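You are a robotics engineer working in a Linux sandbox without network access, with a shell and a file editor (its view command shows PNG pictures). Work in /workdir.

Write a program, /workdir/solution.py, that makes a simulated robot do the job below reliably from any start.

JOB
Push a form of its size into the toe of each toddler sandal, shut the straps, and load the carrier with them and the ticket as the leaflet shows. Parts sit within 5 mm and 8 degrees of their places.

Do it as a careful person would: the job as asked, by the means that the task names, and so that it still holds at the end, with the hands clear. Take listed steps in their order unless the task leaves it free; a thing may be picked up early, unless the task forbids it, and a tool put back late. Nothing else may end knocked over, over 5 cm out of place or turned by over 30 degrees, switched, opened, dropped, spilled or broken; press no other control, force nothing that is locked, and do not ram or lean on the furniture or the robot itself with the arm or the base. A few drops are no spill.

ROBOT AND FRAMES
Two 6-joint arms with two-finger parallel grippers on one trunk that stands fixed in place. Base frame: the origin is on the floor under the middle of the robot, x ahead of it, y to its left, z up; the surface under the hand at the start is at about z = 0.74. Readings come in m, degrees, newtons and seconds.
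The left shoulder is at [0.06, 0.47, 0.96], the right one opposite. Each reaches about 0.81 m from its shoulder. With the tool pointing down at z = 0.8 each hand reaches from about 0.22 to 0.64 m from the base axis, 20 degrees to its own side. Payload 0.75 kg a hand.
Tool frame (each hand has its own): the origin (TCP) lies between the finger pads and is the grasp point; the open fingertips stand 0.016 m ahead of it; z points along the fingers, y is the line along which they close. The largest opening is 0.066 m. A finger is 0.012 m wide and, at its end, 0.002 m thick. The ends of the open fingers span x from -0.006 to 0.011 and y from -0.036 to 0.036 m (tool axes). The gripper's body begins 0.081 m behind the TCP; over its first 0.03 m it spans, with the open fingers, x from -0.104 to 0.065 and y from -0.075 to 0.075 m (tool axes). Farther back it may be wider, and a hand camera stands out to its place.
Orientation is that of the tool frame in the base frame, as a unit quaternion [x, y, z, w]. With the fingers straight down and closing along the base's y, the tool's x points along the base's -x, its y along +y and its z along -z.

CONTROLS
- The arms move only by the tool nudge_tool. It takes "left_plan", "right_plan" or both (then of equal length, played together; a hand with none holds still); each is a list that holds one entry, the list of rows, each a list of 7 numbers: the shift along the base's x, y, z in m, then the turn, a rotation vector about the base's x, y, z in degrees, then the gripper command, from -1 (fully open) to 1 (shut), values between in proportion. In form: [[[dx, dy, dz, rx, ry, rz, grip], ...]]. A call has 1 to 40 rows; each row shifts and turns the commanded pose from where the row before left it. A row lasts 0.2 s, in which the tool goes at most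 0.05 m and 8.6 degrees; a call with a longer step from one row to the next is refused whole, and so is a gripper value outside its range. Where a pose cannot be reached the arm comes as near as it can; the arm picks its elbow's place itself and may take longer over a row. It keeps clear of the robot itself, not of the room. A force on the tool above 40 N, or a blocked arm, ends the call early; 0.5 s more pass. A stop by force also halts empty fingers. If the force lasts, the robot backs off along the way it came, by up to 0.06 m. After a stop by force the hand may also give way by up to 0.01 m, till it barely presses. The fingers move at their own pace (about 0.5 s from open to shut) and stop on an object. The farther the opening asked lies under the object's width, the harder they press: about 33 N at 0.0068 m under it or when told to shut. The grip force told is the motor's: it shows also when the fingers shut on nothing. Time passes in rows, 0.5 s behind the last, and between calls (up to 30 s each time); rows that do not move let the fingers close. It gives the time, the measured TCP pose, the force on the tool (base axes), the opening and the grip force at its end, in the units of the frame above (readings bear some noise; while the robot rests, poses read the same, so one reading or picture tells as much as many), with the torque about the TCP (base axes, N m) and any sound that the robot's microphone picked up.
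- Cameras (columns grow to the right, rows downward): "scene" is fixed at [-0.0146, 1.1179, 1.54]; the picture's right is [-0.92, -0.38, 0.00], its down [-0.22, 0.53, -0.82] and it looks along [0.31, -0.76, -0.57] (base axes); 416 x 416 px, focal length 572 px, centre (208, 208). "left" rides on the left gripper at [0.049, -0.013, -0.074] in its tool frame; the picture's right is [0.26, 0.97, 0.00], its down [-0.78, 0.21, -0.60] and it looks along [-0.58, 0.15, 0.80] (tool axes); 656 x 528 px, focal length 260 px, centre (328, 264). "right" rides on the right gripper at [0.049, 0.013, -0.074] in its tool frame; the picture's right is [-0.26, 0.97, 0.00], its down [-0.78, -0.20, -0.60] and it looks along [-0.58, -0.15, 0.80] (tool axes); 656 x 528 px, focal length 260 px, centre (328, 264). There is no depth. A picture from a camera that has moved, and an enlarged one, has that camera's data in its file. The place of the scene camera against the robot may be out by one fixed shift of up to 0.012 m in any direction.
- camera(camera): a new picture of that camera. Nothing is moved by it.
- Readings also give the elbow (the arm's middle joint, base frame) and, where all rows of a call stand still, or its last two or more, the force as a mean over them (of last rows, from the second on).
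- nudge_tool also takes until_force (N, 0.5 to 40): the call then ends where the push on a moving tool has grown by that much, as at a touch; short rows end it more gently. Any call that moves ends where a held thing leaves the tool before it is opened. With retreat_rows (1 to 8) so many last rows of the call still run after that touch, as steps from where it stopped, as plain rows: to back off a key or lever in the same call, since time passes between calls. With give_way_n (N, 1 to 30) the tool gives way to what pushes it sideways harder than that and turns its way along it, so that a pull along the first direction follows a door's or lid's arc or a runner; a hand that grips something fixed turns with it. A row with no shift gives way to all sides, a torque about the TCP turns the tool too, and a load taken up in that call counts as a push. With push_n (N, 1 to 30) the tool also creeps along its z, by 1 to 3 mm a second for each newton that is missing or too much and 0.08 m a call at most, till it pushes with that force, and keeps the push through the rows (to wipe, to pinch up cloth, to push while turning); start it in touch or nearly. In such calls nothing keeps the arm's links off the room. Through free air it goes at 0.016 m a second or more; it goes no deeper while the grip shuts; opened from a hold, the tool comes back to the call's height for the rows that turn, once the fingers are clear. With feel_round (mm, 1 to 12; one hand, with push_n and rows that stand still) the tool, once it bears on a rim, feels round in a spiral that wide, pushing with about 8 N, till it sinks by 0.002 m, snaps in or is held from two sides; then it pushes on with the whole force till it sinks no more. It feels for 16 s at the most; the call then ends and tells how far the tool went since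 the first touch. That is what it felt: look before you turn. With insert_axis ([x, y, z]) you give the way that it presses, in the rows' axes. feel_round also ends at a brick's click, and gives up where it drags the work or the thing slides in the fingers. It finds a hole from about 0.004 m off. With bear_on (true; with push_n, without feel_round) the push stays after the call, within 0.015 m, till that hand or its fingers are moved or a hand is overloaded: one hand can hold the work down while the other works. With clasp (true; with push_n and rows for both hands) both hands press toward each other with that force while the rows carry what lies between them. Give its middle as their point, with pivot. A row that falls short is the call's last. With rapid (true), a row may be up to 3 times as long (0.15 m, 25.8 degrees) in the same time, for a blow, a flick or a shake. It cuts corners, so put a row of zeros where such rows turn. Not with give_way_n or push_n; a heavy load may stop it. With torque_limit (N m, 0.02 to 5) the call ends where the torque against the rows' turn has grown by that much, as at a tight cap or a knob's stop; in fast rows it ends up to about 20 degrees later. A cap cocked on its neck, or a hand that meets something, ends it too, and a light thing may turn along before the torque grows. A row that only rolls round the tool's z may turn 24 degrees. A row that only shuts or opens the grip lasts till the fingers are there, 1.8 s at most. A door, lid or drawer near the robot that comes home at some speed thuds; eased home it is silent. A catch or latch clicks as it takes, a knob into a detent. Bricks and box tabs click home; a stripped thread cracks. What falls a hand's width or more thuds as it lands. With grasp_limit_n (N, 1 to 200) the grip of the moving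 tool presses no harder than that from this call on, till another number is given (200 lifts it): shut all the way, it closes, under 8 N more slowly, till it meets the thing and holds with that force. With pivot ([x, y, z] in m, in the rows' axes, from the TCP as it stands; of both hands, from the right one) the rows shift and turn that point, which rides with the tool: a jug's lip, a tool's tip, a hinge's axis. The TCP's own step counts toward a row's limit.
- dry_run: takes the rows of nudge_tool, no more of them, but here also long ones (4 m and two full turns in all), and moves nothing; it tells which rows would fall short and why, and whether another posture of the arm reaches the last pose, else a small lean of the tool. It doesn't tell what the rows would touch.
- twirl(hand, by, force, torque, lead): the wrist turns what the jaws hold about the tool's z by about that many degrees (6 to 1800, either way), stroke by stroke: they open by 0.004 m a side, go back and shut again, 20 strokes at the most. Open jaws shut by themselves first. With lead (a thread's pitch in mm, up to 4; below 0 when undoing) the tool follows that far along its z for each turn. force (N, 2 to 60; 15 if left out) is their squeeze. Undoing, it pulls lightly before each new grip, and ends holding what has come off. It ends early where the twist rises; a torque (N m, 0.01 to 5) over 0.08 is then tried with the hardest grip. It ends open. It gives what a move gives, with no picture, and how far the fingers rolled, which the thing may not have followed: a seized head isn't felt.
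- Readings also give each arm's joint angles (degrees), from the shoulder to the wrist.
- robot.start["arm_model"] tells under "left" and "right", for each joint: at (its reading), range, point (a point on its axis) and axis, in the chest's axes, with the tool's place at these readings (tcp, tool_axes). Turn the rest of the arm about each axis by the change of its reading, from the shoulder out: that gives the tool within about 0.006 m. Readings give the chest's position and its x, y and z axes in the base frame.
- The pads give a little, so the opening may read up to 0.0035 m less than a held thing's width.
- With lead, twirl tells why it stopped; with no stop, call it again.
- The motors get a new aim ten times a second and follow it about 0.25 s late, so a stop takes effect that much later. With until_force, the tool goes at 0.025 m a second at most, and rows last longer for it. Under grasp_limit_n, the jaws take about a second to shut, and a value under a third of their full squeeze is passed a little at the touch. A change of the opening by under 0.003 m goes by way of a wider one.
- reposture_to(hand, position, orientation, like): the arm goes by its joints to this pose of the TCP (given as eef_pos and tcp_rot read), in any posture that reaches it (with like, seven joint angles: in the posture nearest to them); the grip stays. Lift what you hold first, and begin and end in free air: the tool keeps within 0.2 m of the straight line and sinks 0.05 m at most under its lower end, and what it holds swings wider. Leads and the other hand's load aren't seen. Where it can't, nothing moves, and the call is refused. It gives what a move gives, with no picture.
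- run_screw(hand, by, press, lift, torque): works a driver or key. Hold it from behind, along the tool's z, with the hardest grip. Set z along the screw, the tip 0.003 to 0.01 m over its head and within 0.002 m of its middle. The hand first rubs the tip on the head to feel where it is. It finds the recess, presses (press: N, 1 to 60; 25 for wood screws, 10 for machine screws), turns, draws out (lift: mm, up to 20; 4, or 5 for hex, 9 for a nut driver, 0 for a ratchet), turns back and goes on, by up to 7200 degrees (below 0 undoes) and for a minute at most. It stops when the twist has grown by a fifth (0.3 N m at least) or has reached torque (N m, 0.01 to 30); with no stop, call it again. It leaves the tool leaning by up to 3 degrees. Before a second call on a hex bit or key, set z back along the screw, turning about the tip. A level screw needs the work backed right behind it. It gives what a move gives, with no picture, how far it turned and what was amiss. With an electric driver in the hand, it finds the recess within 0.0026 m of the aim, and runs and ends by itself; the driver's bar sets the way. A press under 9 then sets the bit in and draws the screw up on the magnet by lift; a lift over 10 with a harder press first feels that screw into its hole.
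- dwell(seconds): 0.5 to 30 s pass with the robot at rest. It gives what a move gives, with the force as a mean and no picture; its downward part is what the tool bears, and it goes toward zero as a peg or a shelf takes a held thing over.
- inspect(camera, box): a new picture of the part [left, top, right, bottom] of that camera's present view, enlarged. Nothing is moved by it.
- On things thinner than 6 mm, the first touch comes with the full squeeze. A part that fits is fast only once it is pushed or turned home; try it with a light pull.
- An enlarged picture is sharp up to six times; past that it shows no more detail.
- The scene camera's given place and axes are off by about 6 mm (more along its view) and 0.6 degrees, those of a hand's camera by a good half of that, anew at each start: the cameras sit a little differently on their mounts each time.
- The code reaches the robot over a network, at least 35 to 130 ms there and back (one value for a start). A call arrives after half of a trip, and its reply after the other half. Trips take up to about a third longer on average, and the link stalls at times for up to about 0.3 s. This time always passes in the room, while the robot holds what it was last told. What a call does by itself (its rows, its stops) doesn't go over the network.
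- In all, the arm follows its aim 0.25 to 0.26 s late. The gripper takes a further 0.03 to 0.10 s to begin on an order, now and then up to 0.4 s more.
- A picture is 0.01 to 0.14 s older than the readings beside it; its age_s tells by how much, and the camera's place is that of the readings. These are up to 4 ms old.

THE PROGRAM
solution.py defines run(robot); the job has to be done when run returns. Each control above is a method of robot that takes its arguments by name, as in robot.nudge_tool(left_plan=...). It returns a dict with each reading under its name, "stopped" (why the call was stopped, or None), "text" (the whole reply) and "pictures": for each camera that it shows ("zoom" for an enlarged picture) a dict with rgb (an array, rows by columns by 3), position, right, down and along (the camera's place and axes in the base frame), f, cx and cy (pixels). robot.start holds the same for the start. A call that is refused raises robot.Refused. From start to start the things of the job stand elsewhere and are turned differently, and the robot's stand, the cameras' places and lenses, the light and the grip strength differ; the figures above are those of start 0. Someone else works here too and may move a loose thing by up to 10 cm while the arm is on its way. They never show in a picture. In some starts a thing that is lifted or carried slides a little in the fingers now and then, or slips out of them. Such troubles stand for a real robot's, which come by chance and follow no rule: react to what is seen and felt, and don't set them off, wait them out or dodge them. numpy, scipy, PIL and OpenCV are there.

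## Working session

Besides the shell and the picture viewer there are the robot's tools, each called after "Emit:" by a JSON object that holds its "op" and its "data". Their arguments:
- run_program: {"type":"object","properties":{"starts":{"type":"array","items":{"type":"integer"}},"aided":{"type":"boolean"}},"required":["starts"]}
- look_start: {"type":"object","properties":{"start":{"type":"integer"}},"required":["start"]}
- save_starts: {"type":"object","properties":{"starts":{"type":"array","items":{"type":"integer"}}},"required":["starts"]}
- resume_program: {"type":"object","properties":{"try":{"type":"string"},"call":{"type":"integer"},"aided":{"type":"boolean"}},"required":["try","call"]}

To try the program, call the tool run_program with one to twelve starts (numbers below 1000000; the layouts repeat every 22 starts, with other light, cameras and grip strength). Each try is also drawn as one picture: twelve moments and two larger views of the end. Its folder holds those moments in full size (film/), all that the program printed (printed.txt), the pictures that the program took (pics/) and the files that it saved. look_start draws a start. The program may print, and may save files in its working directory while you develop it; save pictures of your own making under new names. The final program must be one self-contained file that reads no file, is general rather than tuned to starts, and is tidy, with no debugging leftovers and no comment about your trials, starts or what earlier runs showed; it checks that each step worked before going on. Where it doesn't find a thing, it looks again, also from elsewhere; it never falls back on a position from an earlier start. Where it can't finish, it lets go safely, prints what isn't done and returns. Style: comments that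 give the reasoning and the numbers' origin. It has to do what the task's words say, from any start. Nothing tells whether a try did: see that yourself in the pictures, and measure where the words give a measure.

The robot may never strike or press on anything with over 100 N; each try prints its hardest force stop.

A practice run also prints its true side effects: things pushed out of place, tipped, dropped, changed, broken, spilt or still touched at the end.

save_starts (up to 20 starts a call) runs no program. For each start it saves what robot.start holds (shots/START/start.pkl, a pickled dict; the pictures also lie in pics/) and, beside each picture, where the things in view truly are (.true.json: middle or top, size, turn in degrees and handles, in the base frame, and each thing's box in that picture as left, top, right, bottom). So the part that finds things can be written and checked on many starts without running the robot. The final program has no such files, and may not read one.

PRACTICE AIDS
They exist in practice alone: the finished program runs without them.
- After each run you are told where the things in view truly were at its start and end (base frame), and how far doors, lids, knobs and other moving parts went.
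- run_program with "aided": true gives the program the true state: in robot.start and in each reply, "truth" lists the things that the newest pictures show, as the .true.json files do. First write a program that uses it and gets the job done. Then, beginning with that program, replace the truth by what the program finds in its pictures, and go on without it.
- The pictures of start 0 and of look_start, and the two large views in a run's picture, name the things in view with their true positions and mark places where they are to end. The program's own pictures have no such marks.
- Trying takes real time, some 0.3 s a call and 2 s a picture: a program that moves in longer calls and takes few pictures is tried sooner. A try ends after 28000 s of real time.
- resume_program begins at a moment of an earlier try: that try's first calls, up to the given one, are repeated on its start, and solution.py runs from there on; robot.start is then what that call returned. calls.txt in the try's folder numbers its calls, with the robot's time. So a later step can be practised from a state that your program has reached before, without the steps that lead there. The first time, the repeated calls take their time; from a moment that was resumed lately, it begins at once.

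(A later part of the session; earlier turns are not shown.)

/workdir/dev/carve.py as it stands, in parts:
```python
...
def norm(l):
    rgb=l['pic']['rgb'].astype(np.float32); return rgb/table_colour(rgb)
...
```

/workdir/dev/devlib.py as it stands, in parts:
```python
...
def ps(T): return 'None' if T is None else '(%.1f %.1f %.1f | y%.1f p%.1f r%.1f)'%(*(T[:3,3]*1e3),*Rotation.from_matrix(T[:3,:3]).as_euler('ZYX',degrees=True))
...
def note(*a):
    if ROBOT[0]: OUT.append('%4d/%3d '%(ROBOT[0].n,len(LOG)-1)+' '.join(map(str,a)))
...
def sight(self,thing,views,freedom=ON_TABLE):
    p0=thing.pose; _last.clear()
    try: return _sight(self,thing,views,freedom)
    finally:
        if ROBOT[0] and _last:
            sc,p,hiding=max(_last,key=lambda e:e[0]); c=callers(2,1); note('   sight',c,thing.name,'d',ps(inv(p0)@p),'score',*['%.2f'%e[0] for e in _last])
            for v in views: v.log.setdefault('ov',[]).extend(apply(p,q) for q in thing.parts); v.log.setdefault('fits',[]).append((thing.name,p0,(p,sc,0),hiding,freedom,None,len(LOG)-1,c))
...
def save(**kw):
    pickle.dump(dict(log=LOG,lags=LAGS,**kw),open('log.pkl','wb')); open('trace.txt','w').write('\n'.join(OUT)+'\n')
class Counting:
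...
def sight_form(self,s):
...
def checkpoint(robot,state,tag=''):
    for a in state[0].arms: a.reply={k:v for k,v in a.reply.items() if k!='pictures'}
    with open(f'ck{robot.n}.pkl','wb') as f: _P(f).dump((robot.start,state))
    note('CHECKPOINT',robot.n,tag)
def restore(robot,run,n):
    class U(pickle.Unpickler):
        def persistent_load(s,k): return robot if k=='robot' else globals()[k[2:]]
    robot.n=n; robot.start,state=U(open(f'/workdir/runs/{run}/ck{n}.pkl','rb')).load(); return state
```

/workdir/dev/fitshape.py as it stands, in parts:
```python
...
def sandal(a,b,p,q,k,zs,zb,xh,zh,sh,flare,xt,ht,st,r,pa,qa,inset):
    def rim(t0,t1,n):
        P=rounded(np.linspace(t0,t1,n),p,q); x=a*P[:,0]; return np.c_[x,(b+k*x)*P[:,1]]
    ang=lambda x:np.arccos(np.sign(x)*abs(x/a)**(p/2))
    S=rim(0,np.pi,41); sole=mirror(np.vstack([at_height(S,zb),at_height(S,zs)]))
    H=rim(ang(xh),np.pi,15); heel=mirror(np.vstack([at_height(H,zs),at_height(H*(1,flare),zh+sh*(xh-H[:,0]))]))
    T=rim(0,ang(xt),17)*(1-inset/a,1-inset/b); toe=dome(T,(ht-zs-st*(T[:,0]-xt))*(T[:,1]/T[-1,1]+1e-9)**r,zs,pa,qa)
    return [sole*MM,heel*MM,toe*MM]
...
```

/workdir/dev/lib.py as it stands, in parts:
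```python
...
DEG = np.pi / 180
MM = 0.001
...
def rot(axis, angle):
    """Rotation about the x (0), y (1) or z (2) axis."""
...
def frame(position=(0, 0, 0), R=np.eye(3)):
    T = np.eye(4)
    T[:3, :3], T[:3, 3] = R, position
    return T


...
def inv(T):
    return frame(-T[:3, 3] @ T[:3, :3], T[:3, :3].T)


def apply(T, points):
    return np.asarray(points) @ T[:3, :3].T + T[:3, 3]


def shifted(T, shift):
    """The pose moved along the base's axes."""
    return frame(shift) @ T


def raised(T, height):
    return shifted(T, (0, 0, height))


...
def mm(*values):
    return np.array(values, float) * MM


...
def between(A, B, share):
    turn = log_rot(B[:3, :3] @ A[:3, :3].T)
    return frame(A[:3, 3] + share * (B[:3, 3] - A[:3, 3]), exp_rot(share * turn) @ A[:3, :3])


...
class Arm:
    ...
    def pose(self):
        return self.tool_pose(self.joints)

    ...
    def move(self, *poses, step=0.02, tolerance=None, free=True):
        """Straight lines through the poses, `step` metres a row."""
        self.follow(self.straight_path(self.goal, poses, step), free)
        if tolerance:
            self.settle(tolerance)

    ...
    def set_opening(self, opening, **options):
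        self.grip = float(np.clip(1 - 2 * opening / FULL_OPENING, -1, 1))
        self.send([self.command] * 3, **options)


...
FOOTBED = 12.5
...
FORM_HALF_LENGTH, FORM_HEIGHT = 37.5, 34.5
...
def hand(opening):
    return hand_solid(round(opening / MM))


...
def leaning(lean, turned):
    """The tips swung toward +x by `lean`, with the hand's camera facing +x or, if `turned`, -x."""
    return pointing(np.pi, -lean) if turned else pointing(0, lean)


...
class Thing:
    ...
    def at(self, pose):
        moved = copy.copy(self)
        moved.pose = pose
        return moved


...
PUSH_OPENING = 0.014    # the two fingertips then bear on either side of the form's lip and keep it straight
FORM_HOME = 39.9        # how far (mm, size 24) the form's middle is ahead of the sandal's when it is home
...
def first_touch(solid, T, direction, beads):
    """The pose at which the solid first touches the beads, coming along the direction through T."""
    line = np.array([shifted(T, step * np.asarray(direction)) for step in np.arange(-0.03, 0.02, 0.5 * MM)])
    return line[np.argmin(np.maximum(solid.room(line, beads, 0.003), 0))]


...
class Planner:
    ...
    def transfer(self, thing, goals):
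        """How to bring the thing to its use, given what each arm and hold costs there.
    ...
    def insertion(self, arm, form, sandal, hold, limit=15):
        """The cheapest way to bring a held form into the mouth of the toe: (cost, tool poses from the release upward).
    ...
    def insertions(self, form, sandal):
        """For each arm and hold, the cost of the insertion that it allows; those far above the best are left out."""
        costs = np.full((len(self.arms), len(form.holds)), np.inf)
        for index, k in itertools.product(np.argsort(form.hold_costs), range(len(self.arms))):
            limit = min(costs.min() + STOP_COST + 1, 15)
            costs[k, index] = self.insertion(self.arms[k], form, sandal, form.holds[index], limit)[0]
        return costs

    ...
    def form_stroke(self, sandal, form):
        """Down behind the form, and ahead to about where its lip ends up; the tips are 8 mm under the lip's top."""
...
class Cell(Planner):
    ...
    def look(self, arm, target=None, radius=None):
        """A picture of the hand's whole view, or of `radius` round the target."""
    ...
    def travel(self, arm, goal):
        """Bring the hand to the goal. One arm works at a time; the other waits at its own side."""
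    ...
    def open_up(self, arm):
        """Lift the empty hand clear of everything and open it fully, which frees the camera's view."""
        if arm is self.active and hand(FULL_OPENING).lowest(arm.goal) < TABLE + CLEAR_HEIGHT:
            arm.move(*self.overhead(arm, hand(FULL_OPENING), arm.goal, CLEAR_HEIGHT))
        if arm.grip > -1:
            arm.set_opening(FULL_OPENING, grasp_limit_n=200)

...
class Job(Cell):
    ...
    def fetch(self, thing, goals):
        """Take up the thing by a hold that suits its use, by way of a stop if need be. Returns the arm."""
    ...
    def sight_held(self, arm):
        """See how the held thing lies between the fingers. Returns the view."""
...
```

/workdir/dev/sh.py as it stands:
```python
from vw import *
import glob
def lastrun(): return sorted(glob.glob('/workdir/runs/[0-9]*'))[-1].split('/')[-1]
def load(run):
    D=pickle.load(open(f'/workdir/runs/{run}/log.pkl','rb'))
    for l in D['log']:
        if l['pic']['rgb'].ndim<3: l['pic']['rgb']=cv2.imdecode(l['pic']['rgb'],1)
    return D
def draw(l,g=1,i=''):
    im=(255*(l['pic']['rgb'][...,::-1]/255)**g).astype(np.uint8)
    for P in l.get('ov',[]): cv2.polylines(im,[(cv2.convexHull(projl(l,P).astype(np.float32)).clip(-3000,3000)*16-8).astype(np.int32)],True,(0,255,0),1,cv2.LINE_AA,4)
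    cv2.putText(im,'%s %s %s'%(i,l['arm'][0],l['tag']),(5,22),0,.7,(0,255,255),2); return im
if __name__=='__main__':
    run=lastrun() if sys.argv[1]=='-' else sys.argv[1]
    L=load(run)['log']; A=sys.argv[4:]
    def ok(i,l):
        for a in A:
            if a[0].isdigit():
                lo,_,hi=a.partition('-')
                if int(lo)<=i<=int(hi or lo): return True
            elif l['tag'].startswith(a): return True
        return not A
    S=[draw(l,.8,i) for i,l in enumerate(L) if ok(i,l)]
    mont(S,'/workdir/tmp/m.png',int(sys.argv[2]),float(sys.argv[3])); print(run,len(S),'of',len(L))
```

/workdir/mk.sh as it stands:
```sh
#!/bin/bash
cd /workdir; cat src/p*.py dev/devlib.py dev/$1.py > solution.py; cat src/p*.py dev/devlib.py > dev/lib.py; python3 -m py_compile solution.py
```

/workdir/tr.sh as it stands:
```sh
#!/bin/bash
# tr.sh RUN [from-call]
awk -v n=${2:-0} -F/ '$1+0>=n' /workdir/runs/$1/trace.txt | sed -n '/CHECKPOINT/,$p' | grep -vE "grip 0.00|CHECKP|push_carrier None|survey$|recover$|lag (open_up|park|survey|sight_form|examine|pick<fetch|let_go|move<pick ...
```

View /workdir/tmp/m.png

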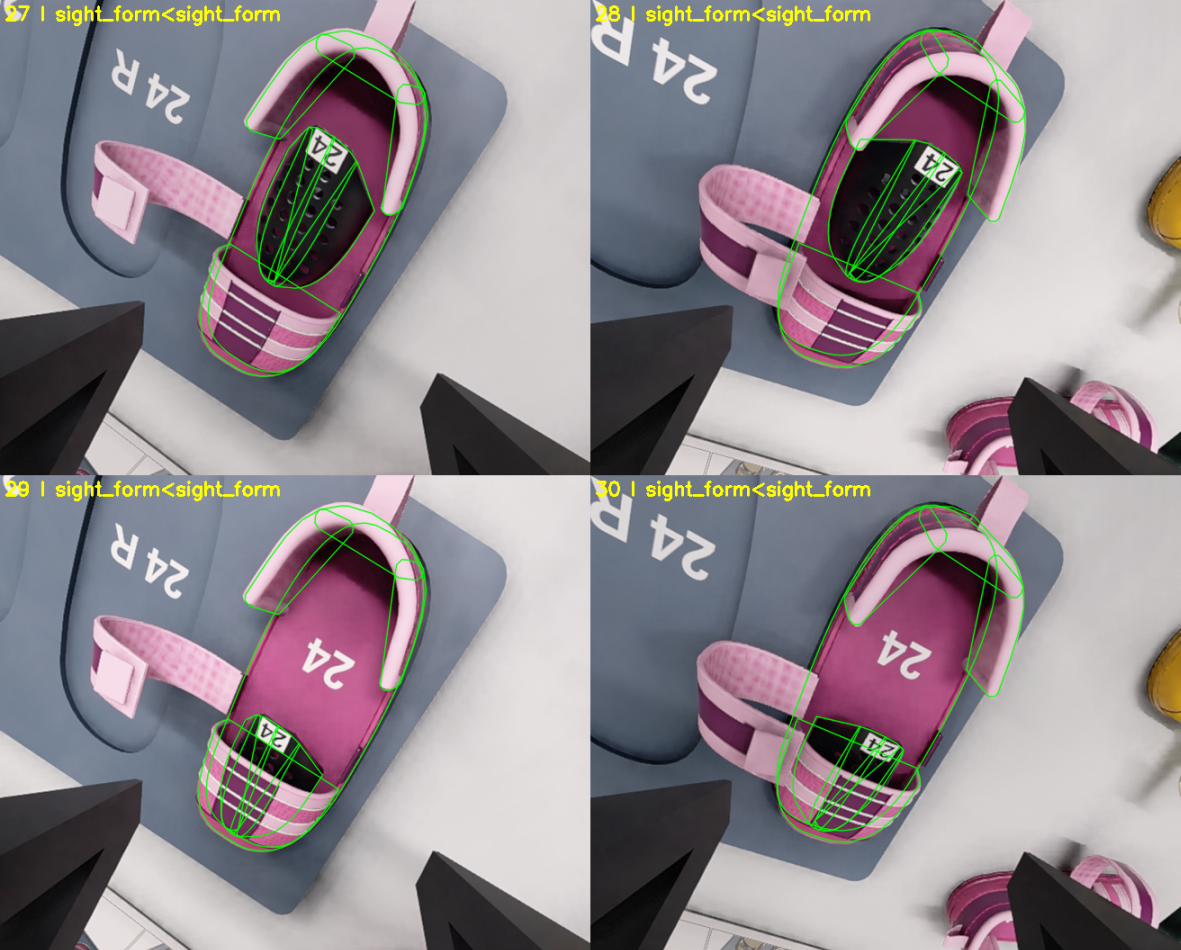

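```bash
cd /workdir; cat >> dev/devlib.py <<'EOF'
def true_form(j,arm,s,tag):
    j.look(arm); tr=j.robot.truth or []
    T=sorted([t for t in tr if 'toe form' in t['name']],key=lambda t:np.linalg.norm(np.subtract(t['centre'],s.pose[:3,3])))
    S=[t for t in tr if t['name'].endswith('toddler sandal') and np.linalg.norm(np.subtract(t['centre'],s.pose[:3,3]))<.05]
    if T and S:
        d=rot(2,-(S[0]['yaw']+90)*DEG)@np.subtract(T[0]['centre'],S[0]['centre'])*1e3
        note('   TRUE',tag,'(%.1f %.1f %.1f) y%d tilt %d'%(d[0]-7*s.scale,d[1],d[2],T[0]['yaw']-S[0]['yaw'],T[0]['tilt']),'tool',ps(inv(s.pose)@arm.pose),'op',arm.opening)
EOF
cat > dev/e15.py <<'EOF'
RESUME=('028_start10',111)
def run(robot):
    robot=Counting(robot); j=None
    try:
        j,k0=restore(robot,*RESUME); note('CHECKPOINT'); self=j; sandal=j.sandals[0]
        forms = [form for form in self.forms if form.size == sandal.size and form not in self.load and form.pose is not None]
        goals = self.insertions(forms[0], sandal)
        form = min(forms, key=lambda form: self.transfer(form, goals)[0])
        arm = self.fetch(form, goals)
        self.sight_held(arm)
        for again in True, False:
            _, way = self.insertion(arm, form, sandal, self.hold, 30)
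            if again:
                self.travel(arm, raised(way[-1], 0.02))
                self.sight(sandal, [self.sight_held(arm)], np.r_[1.5 * MM, 1.5 * MM, 1e-5, 1e-5, 1e-5, 0.01])
        for w in way: note('   way',ps(inv(sandal.pose)@w@inv(self.hold)))
        arm.move(way[-1], step=0.008, tolerance=0.0008)
        arm.move(*way[-2:5:-1], step=0.004, tolerance=0.0012)
        true_form(j,arm,sandal,'way6')
        arm.move(*way[5::-1], step=0.004, free=False)
        true_form(j,arm,sandal,'release')
        self.held=None; op=arm.opening
        arm.set_opening(op+.007,grasp_limit_n=200); true_form(j,arm,sandal,'opened')
        arm.move(*way[1:7:2],step=.008); true_form(j,arm,sandal,'up5')
        arm.move(*way[7::2],way[-1],step=.008); true_form(j,arm,sandal,'out')
        released = inv(sandal.pose) @ way[0] @ inv(self.hold)
        form.pose, sandal.form = sandal.pose @ frame((released[0, 3], 0, FOOTBED * sandal.scale * MM)), form
        self.load.append(form)
        self.sight_form(sandal)
        checkpoint(robot,(j,k0+1))
        _, arm, way = self.form_stroke(sandal, form)
        home, ahead = sandal.pose @ frame(mm(FORM_HOME, 0, FOOTBED) * sandal.scale), sandal.pose[:3, 0]
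        end = shifted(first_touch(hand(PUSH_OPENING), way[-1], ahead, form.at(home).beads), .0055 * ahead)
        self.open_up(arm); arm.set_opening(PUSH_OPENING); self.travel(arm, way[0])
        arm.move(*way[1:4], step=0.006, tolerance=0.0018); true_form(j,arm,sandal,'down')
        for s in np.linspace(0,1,7)[1:]:
            arm.move(between(way[3],end,s), step=0.004, free=False); true_form(j,arm,sandal,'push')
    except Exception as e: print('FAILED',repr(e)); note(traceback.format_exc())
    finally: save(errors=[a.errors for a in j.arms],carrier=j.carrier.pose)
EOF
./mk.sh e15
```

```text
(no output)
```

Emit:
{"op": "resume_program", "data": {"try": "028_start10", "call": 111, "aided": true}}

```text
start 10: the program ran to its end; ended at 442 s after 46 calls; force stops 0; side effects: st form pink l is still touched; picture: runs/029_start10/film.png
truly, at the start (base frame, m): sandal carrier middle [0.511, 0.13, 0.754], turned -90.0 degrees; pink left toddler sandal middle [0.38, -0.233, 0.77], turned -31.0 degrees; large toe form middle [0.345, 0.327, 0.757], turned 169.0 degrees; pink right toddler sandal middle [0.538, 0.462, 0.77], turned 79.0 degrees; large toe form middle [0.308, 0.059, 0.757], turned 0.0 degrees; yellow left toddler sandal middle [0.526, -0.249, 0.767], turned 6.0 degrees; small toe form middle [0.326, 0.166, 0.756], turned -53.0 degrees; yellow right toddler sandal middle [0.324, 0.512, 0.767], turned -121.0 degrees; small toe form middle [0.289, -0.05, 0.756], turned 23.0 degrees; lot ticket middle [0.649, -0.228, 0.785], turned -109.0 degrees; pink right toddler sandal strap middle [0.511, 0.403, 0.796], turned to 95.1 degrees (shut 0.0, open 125.0); yellow right toddler sandal strap middle [0.365, 0.554, 0.79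], turned to 95.1 degrees (shut 0.0, open 125.0); pink left toddler sandal strap middle [0.442, -0.252, 0.797], turned to 95.1 degrees (shut 0.0, open 125.0); yellow left toddler sandal strap middle [0.581, -0.229, 0.791], turned to 95.1 degrees (shut 0.0, open 125.0)
truly, at the end (base frame, m): sandal carrier middle [0.513, 0.13, 0.754], turned -91.0 degrees; pink left toddler sandal middle [0.498, 0.287, 0.778], turned -90.0 degrees; large toe form middle [0.545, 0.282, 0.779], turned -105.0 degrees; pink right toddler sandal middle [0.538, 0.462, 0.77], turned 79.0 degrees; large toe form middle [0.308, 0.059, 0.757], turned 0.0 degrees; yellow left toddler sandal middle [0.526, -0.249, 0.767], turned 6.0 degrees; small toe form middle [0.326, 0.166, 0.756], turned -53.0 degrees; yellow right toddler sandal middle [0.324, 0.512, 0.767], turned -121.0 degrees; small toe form middle [0.289, -0.05, 0.756], turned 23.0 degrees; lot ticket middle [0.649, -0.228, 0.785], turned -109.0 degrees; pink left toddler sandal strap middle [0.513, 0.222, 0.804], turned to 97.0 degrees (shut 0.0, open 125.0); pink right toddler sandal strap middle [0.511, 0.403, 0.796], turned to 95.1 degrees (shut 0.0, open 125.0); leaflet middle [0.803, 0.229, 0.873], turned -92.0 degrees; yellow right toddler sandal strap middle [0.365, 0.554, 0.79], turned to 95.1 degrees (shut 0.0, open 125.0); wide shoe form middle [0.81, 0.521, 0.793], turned -84.0 degrees
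truly, parts that move: pink right toddler sandal strap turns from 0 (shut) to 125 (open) degrees: 95.1 at the start, 95.1 to 95.1 on the way, 95.1 at the end; yellow right toddler sandal strap turns from 0 (shut) to 125 (open) degrees: 95.1 at the start, 95.1 to 95.1 on the way, 95.1 at the end; pink left toddler sandal strap turns from 0 (shut) to 125 (open) degrees: 95.1 at the start, 95.1 to 97 on the way, 97 at the end; yellow left toddler sandal strap turns from 0 (shut) to 125 (open) degrees: 95.1 at the start, 95.1 to 95.1 on the way, 95.1 at the end
```

```bash
cd /workdir; ./tr.sh 029_start10
```

```text
 111/ -1 pick left form 24 (-2.0 0 19.8 y180.0 p20.0 r180.0)
 114/ 0 sight pick form 24 d (0 -0.5 0 y0.0) score 1.16 1.14
 118/ 0 grip 0.0497
 119/ 0 grip 0.0497
 119/ 0 grip 0.0497
 120/ 1 fit sight_held<run form 24 d (-0.2 0.8 0.2 y-1.9 p0.1 r0.8) share 0.83 len 0.28
 121/ 1 grip 0.0497
 122/ 2 fit sight_held<run form 24 d (-0.6 0.2 -0.9 y0.9 p1.2 r-0.3) share 0.65 len 0.28
 122/ 2 sight run sandal 24 L d (-0.5 0.4 0 y0.2 p0.0 r0) score 1.12 1.12
 122/ 2 way (-3.5 0 28.8 y-5.1 p17.3 r-16.8)
 122/ 2 way (-7.5 0 31.8 y-5.1 p17.3 r-16.8)
 122/ 2 way (-9.5 0 34.8 y-5.1 p17.3 r-16.8)
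 122/ 2 way (-11.5 0 37.8 y-5.1 p17.3 r-16.8)
 122/ 2 way (-15.5 -1.0 40.8 y-5.1 p17.3 r-16.8)
 122/ 2 way (-17.5 -2.0 43.8 y-5.1 p17.3 r-16.8)
 122/ 2 way (-21.5 -3.0 46.8 y-5.1 p17.3 r-16.8)
 122/ 2 way (-21.5 -4.0 49.8 y-5.1 p17.3 r-16.8)
 122/ 2 way (-21.5 -4.0 52.8 y-5.1 p17.3 r-16.8)
 122/ 2 way (-21.5 -5.0 55.8 y-5.1 p17.3 r-16.8)
 122/ 2 way (-21.5 -5.0 58.8 y-5.1 p17.3 r-16.8)
 122/ 2 way (-21.5 -4.0 61.8 y-5.1 p17.3 r-16.8)
 122/ 2 way (-21.5 -4.0 64.8 y-5.1 p17.3 r-16.8)
 122/ 2 way (-21.5 -4.0 67.8 y-5.1 p17.3 r-16.8)
 122/ 2 way (-21.5 -4.0 70.8 y-5.1 p17.3 r-16.8)
 122/ 2 way (-21.5 -4.0 73.8 y-5.1 p17.3 r-16.8)
 122/ 2 way (-21.5 -4.0 76.8 y-5.1 p17.3 r-16.8)
 122/ 2 way (-21.5 -4.0 79.8 y-5.1 p17.3 r-16.8)
 122/ 2 way (-21.5 -4.0 82.8 y-5.1 p17.3 r-16.8)
 126/ 3 TRUE way6 (-17.0 1.0 33.0) y1 tilt 23 tool (-18.5 2.7 66.3 y-178.2 p2.8 r-163.7) op 0.0495
 127/ 3 lag run<<module> [-0.7 0.3 -0.2] [0.2 0.1 0.3] op 0.0495
 128/ 4 TRUE release (1.0 5.0 14.0) y2 tilt 23 tool (-0.5 6.4 47.4 y-177.7 p2.8 r-164.0) op 0.0495
 130/ 5 TRUE opened (-9.0 -3.0 1.0) y-2 tilt 0 tool (-0.1 6.3 47.3 y-177.6 p2.9 r-164.0) op 0.0564
 132/ 6 TRUE up5 (-9.0 -3.0 1.0) y-2 tilt 0 tool (-12.7 4.0 63.9 y-178.0 p3.2 r-163.6) op 0.0564
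 134/ 7 TRUE out (-9.0 -3.0 1.0) y-2 tilt 0 tool (-16.8 2.5 103.5 y-178.1 p3.1 r-163.9) op 0.0564
 140/ 9 sight sight_form sandal 24 L d (0.8 -0.4 0 y-0.5) score 1.40 1.40
 140/ 9 form (-9.0 -2.1 12.5 y-2.1 p0.0 r0.0) score 0.98 0.87 0.84 0.97 0.99 true (-9.0 -3.0 1.0) y-2 tilt 0
 145/ 10 TRUE down (-9.0 -3.0 1.0) y-2 tilt 0 tool (-58.3 -1.7 55.6 y0.1 p30.0 r-180.0) op 0.0136
 146/ 10 lag run<<module> [-0.3 -1. 0.1] [-0.1 0.1 0.1] op 0.0136
 147/ 11 TRUE push (-3.0 -3.0 1.0) y-2 tilt 0 tool (-48.3 -1.6 56.9 y0 p30.1 r179.9) op 0.0136
 148/ 11 lag run<<module> [-1. -0.7 0.5] [-0.1 0.2 0.1] op 0.0136
 149/ 12 TRUE push (5.0 -5.0 1.0) y-6 tilt 0 tool (-38.5 -1.2 57.4 y0.0 p30.2 r179.9) op 0.0136
 150/ 12 lag run<<module> [-0.5 -0.3 0. ] [-0.1 0.3 -0.1] op 0.0136
 151/ 13 TRUE push (16.0 -6.0 1.0) y-9 tilt 0 tool (-27.6 -0.7 56.9 y-0.1 p30.3 r179.9) op 0.0136
 152/ 13 lag run<<module> [-0.5 -0.8 1.1] [-0.1 0.2 -0.1] op 0.0136
 153/ 14 TRUE push (25.0 -7.0 1.0) y-11 tilt 0 tool (-17.2 -1.0 58.0 y-0.2 p30.2 r179.8) op 0.0136
 154/ 14 lag run<<module> [-0.2 0.3 1.3] [-0. 0.5 -0.2] op 0.0137
 155/ 15 TRUE push (35.0 -7.0 1.0) y-13 tilt 0 tool (-6.5 0.2 58.2 y-0.2 p30.5 r180.0) op 0.0137
 156/ 15 lag run<<module> [-1. 0.6 0.6] [0.1 0.1 0.1] op 0.0137
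 157/ 16 TRUE push (40.0 -5.0 1.0) y-15 tilt 0 tool (3.1 0.6 57.5 y0.2 p30.1 r-179.9) op 0.0137
```

```bash
cd /workdir; cat > dev/e16.py <<'EOF'
RESUME=('029_start10',140)
OPEN=0.014; LEAN=15; Z=39
def run(robot):
    robot=Counting(robot); j=None
    try:
        j,k0=restore(robot,*RESUME); note('CHECKPOINT'); self=j; sandal=j.sandals[0]; form=sandal.form; arm=j.active
        lip = apply(inv(sandal.pose) @ form.pose, mm(-FORM_HALF_LENGTH, 0, 0))/MM
        def P(x,z,lean,y=lip[1]): 
            R=leaning(lean*DEG,1); return sandal.pose@frame(mm(x,y,z)-R@mm(8,0,16),R)
        self.open_up(arm); arm.set_opening(OPEN); self.travel(arm,P(lip[0]-8,75,-20))
        arm.move(P(lip[0]-8,50,-20),step=.006,tolerance=.001); arm.move(P(lip[0]-8,42,-20),step=.004); true_form(j,arm,sandal,'down')
        arm.move(P(lip[0]-2,41,-5),P(lip[0]+6,Z,LEAN/2),step=.003,free=False); true_form(j,arm,sandal,'push')
        for x in (-30,-20,-10,0,6):
            arm.move(P(x,Z,LEAN,lip[1]*(6-x)/50), step=0.004, free=False); true_form(j,arm,sandal,'push')
    except Exception as e: print('FAILED',repr(e)); note(traceback.format_exc())
    finally: save(errors=[a.errors for a in j.arms],carrier=j.carrier.pose)
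EOF
./mk.sh e16
```

```text
(no output)
```

Emit:
{"op": "resume_program", "data": {"try": "029_start10", "call": 140, "aided": true}}

```text
start 10: the program ran to its end; ended at 449 s after 21 calls; force stops 0; side effects: st form pink l is still touched; picture: runs/030_start10/film.png
truly, at the start (base frame, m): sandal carrier middle [0.511, 0.13, 0.754], turned -90.0 degrees; pink left toddler sandal middle [0.38, -0.233, 0.77], turned -31.0 degrees; large toe form middle [0.345, 0.327, 0.757], turned 169.0 degrees; pink right toddler sandal middle [0.538, 0.462, 0.77], turned 79.0 degrees; large toe form middle [0.308, 0.059, 0.757], turned 0.0 degrees; yellow left toddler sandal middle [0.526, -0.249, 0.767], turned 6.0 degrees; small toe form middle [0.326, 0.166, 0.756], turned -53.0 degrees; yellow right toddler sandal middle [0.324, 0.512, 0.767], turned -121.0 degrees; small toe form middle [0.289, -0.05, 0.756], turned 23.0 degrees; lot ticket middle [0.649, -0.228, 0.785], turned -109.0 degrees; pink right toddler sandal strap middle [0.511, 0.403, 0.796], turned to 95.1 degrees (shut 0.0, open 125.0); yellow right toddler sandal strap middle [0.365, 0.554, 0.79], turned to 95.1 degrees (shut 0.0, open 125.0); pink left toddler sandal strap middle [0.442, -0.252, 0.797], turned to 95.1 degrees (shut 0.0, open 125.0); yellow left toddler sandal strap middle [0.581, -0.229, 0.791], turned to 95.1 degrees (shut 0.0, open 125.0)
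truly, at the end (base frame, m): sandal carrier middle [0.511, 0.13, 0.754], turned -90.0 degrees; pink left toddler sandal middle [0.495, 0.288, 0.778], turned -90.0 degrees; large toe form middle [0.542, 0.285, 0.779], turned -87.0 degrees; pink right toddler sandal middle [0.538, 0.462, 0.77], turned 79.0 degrees; large toe form middle [0.308, 0.059, 0.757], turned 0.0 degrees; yellow left toddler sandal middle [0.526, -0.249, 0.767], turned 6.0 degrees; small toe form middle [0.326, 0.166, 0.756], turned -53.0 degrees; yellow right toddler sandal middle [0.324, 0.512, 0.767], turned -121.0 degrees; small toe form middle [0.289, -0.05, 0.756], turned 23.0 degrees; lot ticket middle [0.649, -0.228, 0.785], turned -109.0 degrees; pink left toddler sandal strap middle [0.51, 0.223, 0.804], turned to 96.9 degrees (shut 0.0, open 125.0); pink right toddler sandal strap middle [0.511, 0.403, 0.796], turned to 95.1 degrees (shut 0.0, open 125.0); yellow right toddler sandal strap middle [0.365, 0.554, 0.79], turned to 95.1 degrees (shut 0.0, open 125.0); leaflet middle [0.803, 0.229, 0.873], turned -92.0 degrees; wide shoe form middle [0.806, 0.52, 0.764], turned -84.0 degrees; wide shoe form middle [0.807, 0.52, 0.769], turned -84.0 degrees
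truly, parts that move: pink right toddler sandal strap turns from 0 (shut) to 125 (open) degrees: 95.1 at the start, 95.1 to 95.1 on the way, 95.1 at the end; yellow right toddler sandal strap turns from 0 (shut) to 125 (open) degrees: 95.1 at the start, 95.1 to 95.1 on the way, 95.1 at the end; pink left toddler sandal strap turns from 0 (shut) to 125 (open) degrees: 95.1 at the start, 95.1 to 96.9 on the way, 96.9 at the end; yellow left toddler sandal strap turns from 0 (shut) to 125 (open) degrees: 95.1 at the start, 95.1 to 95.1 on the way, 95.1 at the end
```

```bash
cd /workdir; ./tr.sh 030_start10; export OMP_NUM_THREADS=1; cd dev; python3 sh.py 030_start10 4 0.5
```

```text
 149/ 0 TRUE down (-9.0 -3.0 1.0) y-2 tilt 0 tool (-56.1 -0.1 61.5 y-0.1 p19.9 r179.8) op 0.0135
 150/ 0 lag run<<module> [0.5 0.1 1.4] [-0.2 -0.2 0.1] op 0.0135
 151/ 1 TRUE push (-1.0 -2.0 1.0) y0 tilt 0 tool (-50.0 -0.6 55.2 y0.1 p-7.7 r179.8) op 0.0135
 152/ 1 lag run<<module> [0.2 0.3 0.9] [-0.1 -0.1 -0.2] op 0.0135
 153/ 2 TRUE push (9.0 -3.0 1.0) y-1 tilt 0 tool (-41.6 -0.2 53.3 y-0.2 p-15.1 r179.9) op 0.0135
 154/ 2 lag run<<module> [0.3 0.9 0.5] [-0.1 -0.2 -0.1] op 0.0135
 155/ 3 TRUE push (18.0 -3.0 1.0) y0 tilt 0 tool (-31.5 0.6 52.9 y-0.1 p-15.2 r179.9) op 0.0135
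 156/ 3 lag run<<module> [ 0.5 2. -0.2] [-0. -0. -0.1] op 0.0135
 157/ 4 TRUE push (28.0 -3.0 1.0) y1 tilt 0 tool (-21.4 1.8 52.2 y-0.1 p-15.0 r180.0) op 0.0135
 158/ 4 lag run<<module> [-0. 1. 0.1] [-0.1 -0.1 -0.2] op 0.0135
 159/ 5 TRUE push (38.0 -3.0 1.0) y3 tilt 0 tool (-11.9 0.9 52.5 y-0.2 p-15.1 r179.9) op 0.0135
 160/ 5 lag run<<module> [-1.5 1.3 -0.1] [-0. 0. -0.3] op 0.0135
 161/ 6 TRUE push (40.0 -3.0 1.0) y3 tilt 0 tool (-7.4 1.3 52.3 y-0.3 p-15.0 r180.0) op 0.0135
030_start10 7 of 7
```

View /workdir/tmp/m.png

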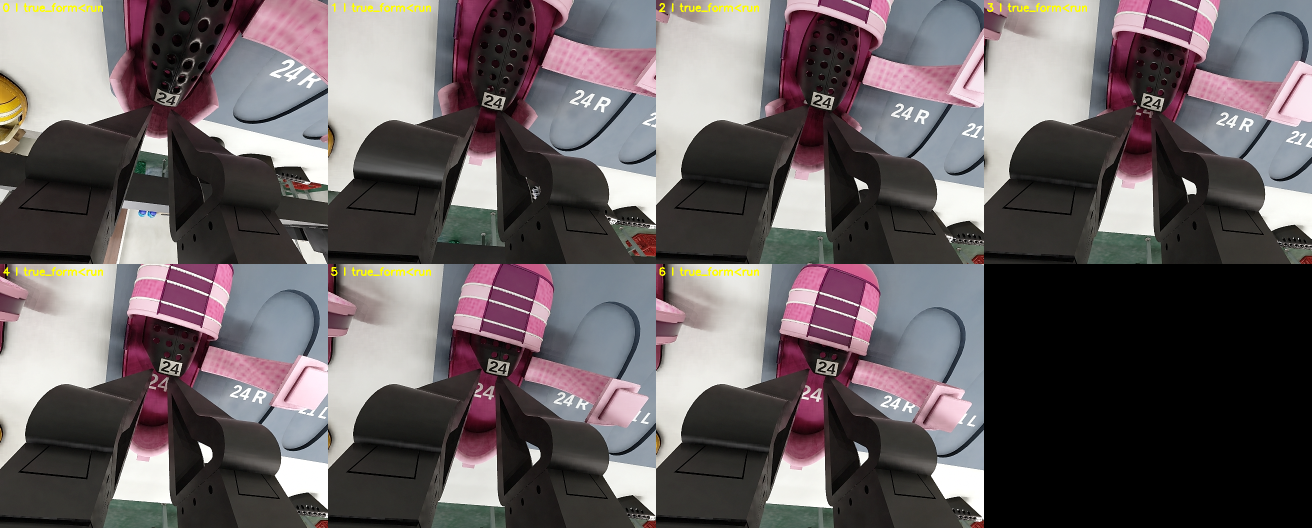

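```bash
cd /workdir; sed -i 's/^OPEN=0.014; LEAN=15; Z=39/OPEN=0.014; LEAN=15; Z=35/; s/^        for x in (-30,-20,-10,0,6):/        arm.set_opening(.024)\n        for x in (-28,-18,-8,2,8):/; s/(6-x)\/50/(8-x)\/50/' dev/e16.py; ./mk.sh e16
```

```text
(no output)
```

Emit:
{"op": "resume_program", "data": {"try": "029_start10", "call": 140, "aided": true}}

```text
start 10: the program ran to its end; ended at 448 s after 19 calls; force stops 0; side effects: st form pink l is still touched; picture: runs/031_start10/film.png
truly, at the start (base frame, m): sandal carrier middle [0.511, 0.13, 0.754], turned -90.0 degrees; pink left toddler sandal middle [0.38, -0.233, 0.77], turned -31.0 degrees; large toe form middle [0.345, 0.327, 0.757], turned 169.0 degrees; pink right toddler sandal middle [0.538, 0.462, 0.77], turned 79.0 degrees; large toe form middle [0.308, 0.059, 0.757], turned 0.0 degrees; yellow left toddler sandal middle [0.526, -0.249, 0.767], turned 6.0 degrees; small toe form middle [0.326, 0.166, 0.756], turned -53.0 degrees; yellow right toddler sandal middle [0.324, 0.512, 0.767], turned -121.0 degrees; small toe form middle [0.289, -0.05, 0.756], turned 23.0 degrees; lot ticket middle [0.649, -0.228, 0.785], turned -109.0 degrees; pink right toddler sandal strap middle [0.511, 0.403, 0.796], turned to 95.1 degrees (shut 0.0, open 125.0); yellow right toddler sandal strap middle [0.365, 0.554, 0.79], turned to 95.1 degrees (shut 0.0, open 125.0); pink left toddler sandal strap middle [0.442, -0.252, 0.797], turned to 95.1 degrees (shut 0.0, open 125.0); yellow left toddler sandal strap middle [0.581, -0.229, 0.791], turned to 95.1 degrees (shut 0.0, open 125.0)
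truly, at the end (base frame, m): sandal carrier middle [0.511, 0.13, 0.754], turned -90.0 degrees; pink left toddler sandal middle [0.495, 0.288, 0.778], turned -90.0 degrees; large toe form middle [0.542, 0.287, 0.779], turned -91.0 degrees; pink right toddler sandal middle [0.538, 0.462, 0.77], turned 79.0 degrees; large toe form middle [0.308, 0.059, 0.757], turned 0.0 degrees; yellow left toddler sandal middle [0.526, -0.249, 0.767], turned 6.0 degrees; small toe form middle [0.326, 0.166, 0.756], turned -53.0 degrees; yellow right toddler sandal middle [0.324, 0.512, 0.767], turned -121.0 degrees; small toe form middle [0.289, -0.05, 0.756], turned 23.0 degrees; lot ticket middle [0.649, -0.228, 0.785], turned -109.0 degrees; pink left toddler sandal strap middle [0.51, 0.223, 0.804], turned to 97.0 degrees (shut 0.0, open 125.0); pink right toddler sandal strap middle [0.511, 0.403, 0.796], turned to 95.1 degrees (shut 0.0, open 125.0); yellow right toddler sandal strap middle [0.365, 0.554, 0.79], turned to 95.1 degrees (shut 0.0, open 125.0); leaflet middle [0.803, 0.229, 0.873], turned -92.0 degrees; wide shoe form middle [0.806, 0.52, 0.764], turned -84.0 degrees; wide shoe form middle [0.807, 0.52, 0.769], turned -84.0 degrees
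truly, parts that move: pink right toddler sandal strap turns from 0 (shut) to 125 (open) degrees: 95.1 at the start, 95.1 to 95.1 on the way, 95.1 at the end; yellow right toddler sandal strap turns from 0 (shut) to 125 (open) degrees: 95.1 at the start, 95.1 to 95.1 on the way, 95.1 at the end; pink left toddler sandal strap turns from 0 (shut) to 125 (open) degrees: 95.1 at the start, 95.1 to 97 on the way, 97 at the end; yellow left toddler sandal strap turns from 0 (shut) to 125 (open) degrees: 95.1 at the start, 95.1 to 95.1 on the way, 95.1 at the end
```

```bash
cd /workdir; ./tr.sh 031_start10
```

```text
 146/ 0 TRUE down (-9.0 -3.0 1.0) y-2 tilt 0 tool (-57.2 -1.0 58.6 y0.1 p20.5 r-180.0) op 0.0134
 147/ 0 lag run<<module> [ 0.7 -0.1 2.2] [-0.2 -0.1 -0. ] op 0.0135
 148/ 1 TRUE push (-1.0 -2.0 1.0) y-1 tilt 0 tool (-49.8 -0.8 52.0 y0 p-7.6 r179.8) op 0.0135
 150/ 1 lag run<<module> [ 0.7 -0.7 -0.1] [-0. -0.1 0. ] op 0.0238
 151/ 2 TRUE push (8.0 -1.0 1.0) y-1 tilt 0 tool (-39.1 -1.2 48.3 y0.0 p-15.1 r180.0) op 0.0238
 152/ 2 lag run<<module> [0.7 0.8 0.4] [ 0.1 -0.1 -0.1] op 0.0238
 153/ 3 TRUE push (18.0 0 1.0) y-2 tilt 0 tool (-29.1 0.4 48.8 y-0.2 p-15.1 r-179.9) op 0.0238
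 154/ 3 lag run<<module> [ 0.1 1. -0.2] [ 0.2 -0. -0.1] op 0.0238
 155/ 4 TRUE push (27.0 0 1.0) y-2 tilt 0 tool (-19.7 0.8 48.2 y-0.2 p-15.0 r-179.8) op 0.0238
 156/ 4 lag run<<module> [ 0.8 0.5 -0.3] [ 0.1 -0.1 -0. ] op 0.0238
 157/ 5 TRUE push (38.0 0 1.0) y-2 tilt 0 tool (-9.1 0.4 48.1 y-0.1 p-15.1 r-179.9) op 0.0238
 158/ 5 lag run<<module> [-0.3 0.6 -0.8] [ 0.2 0.2 -0.1] op 0.0237
 159/ 6 TRUE push (40.0 -1.0 1.0) y-1 tilt 0 tool (-4.2 0.6 47.6 y-0.2 p-14.8 r-179.8) op 0.0237
```

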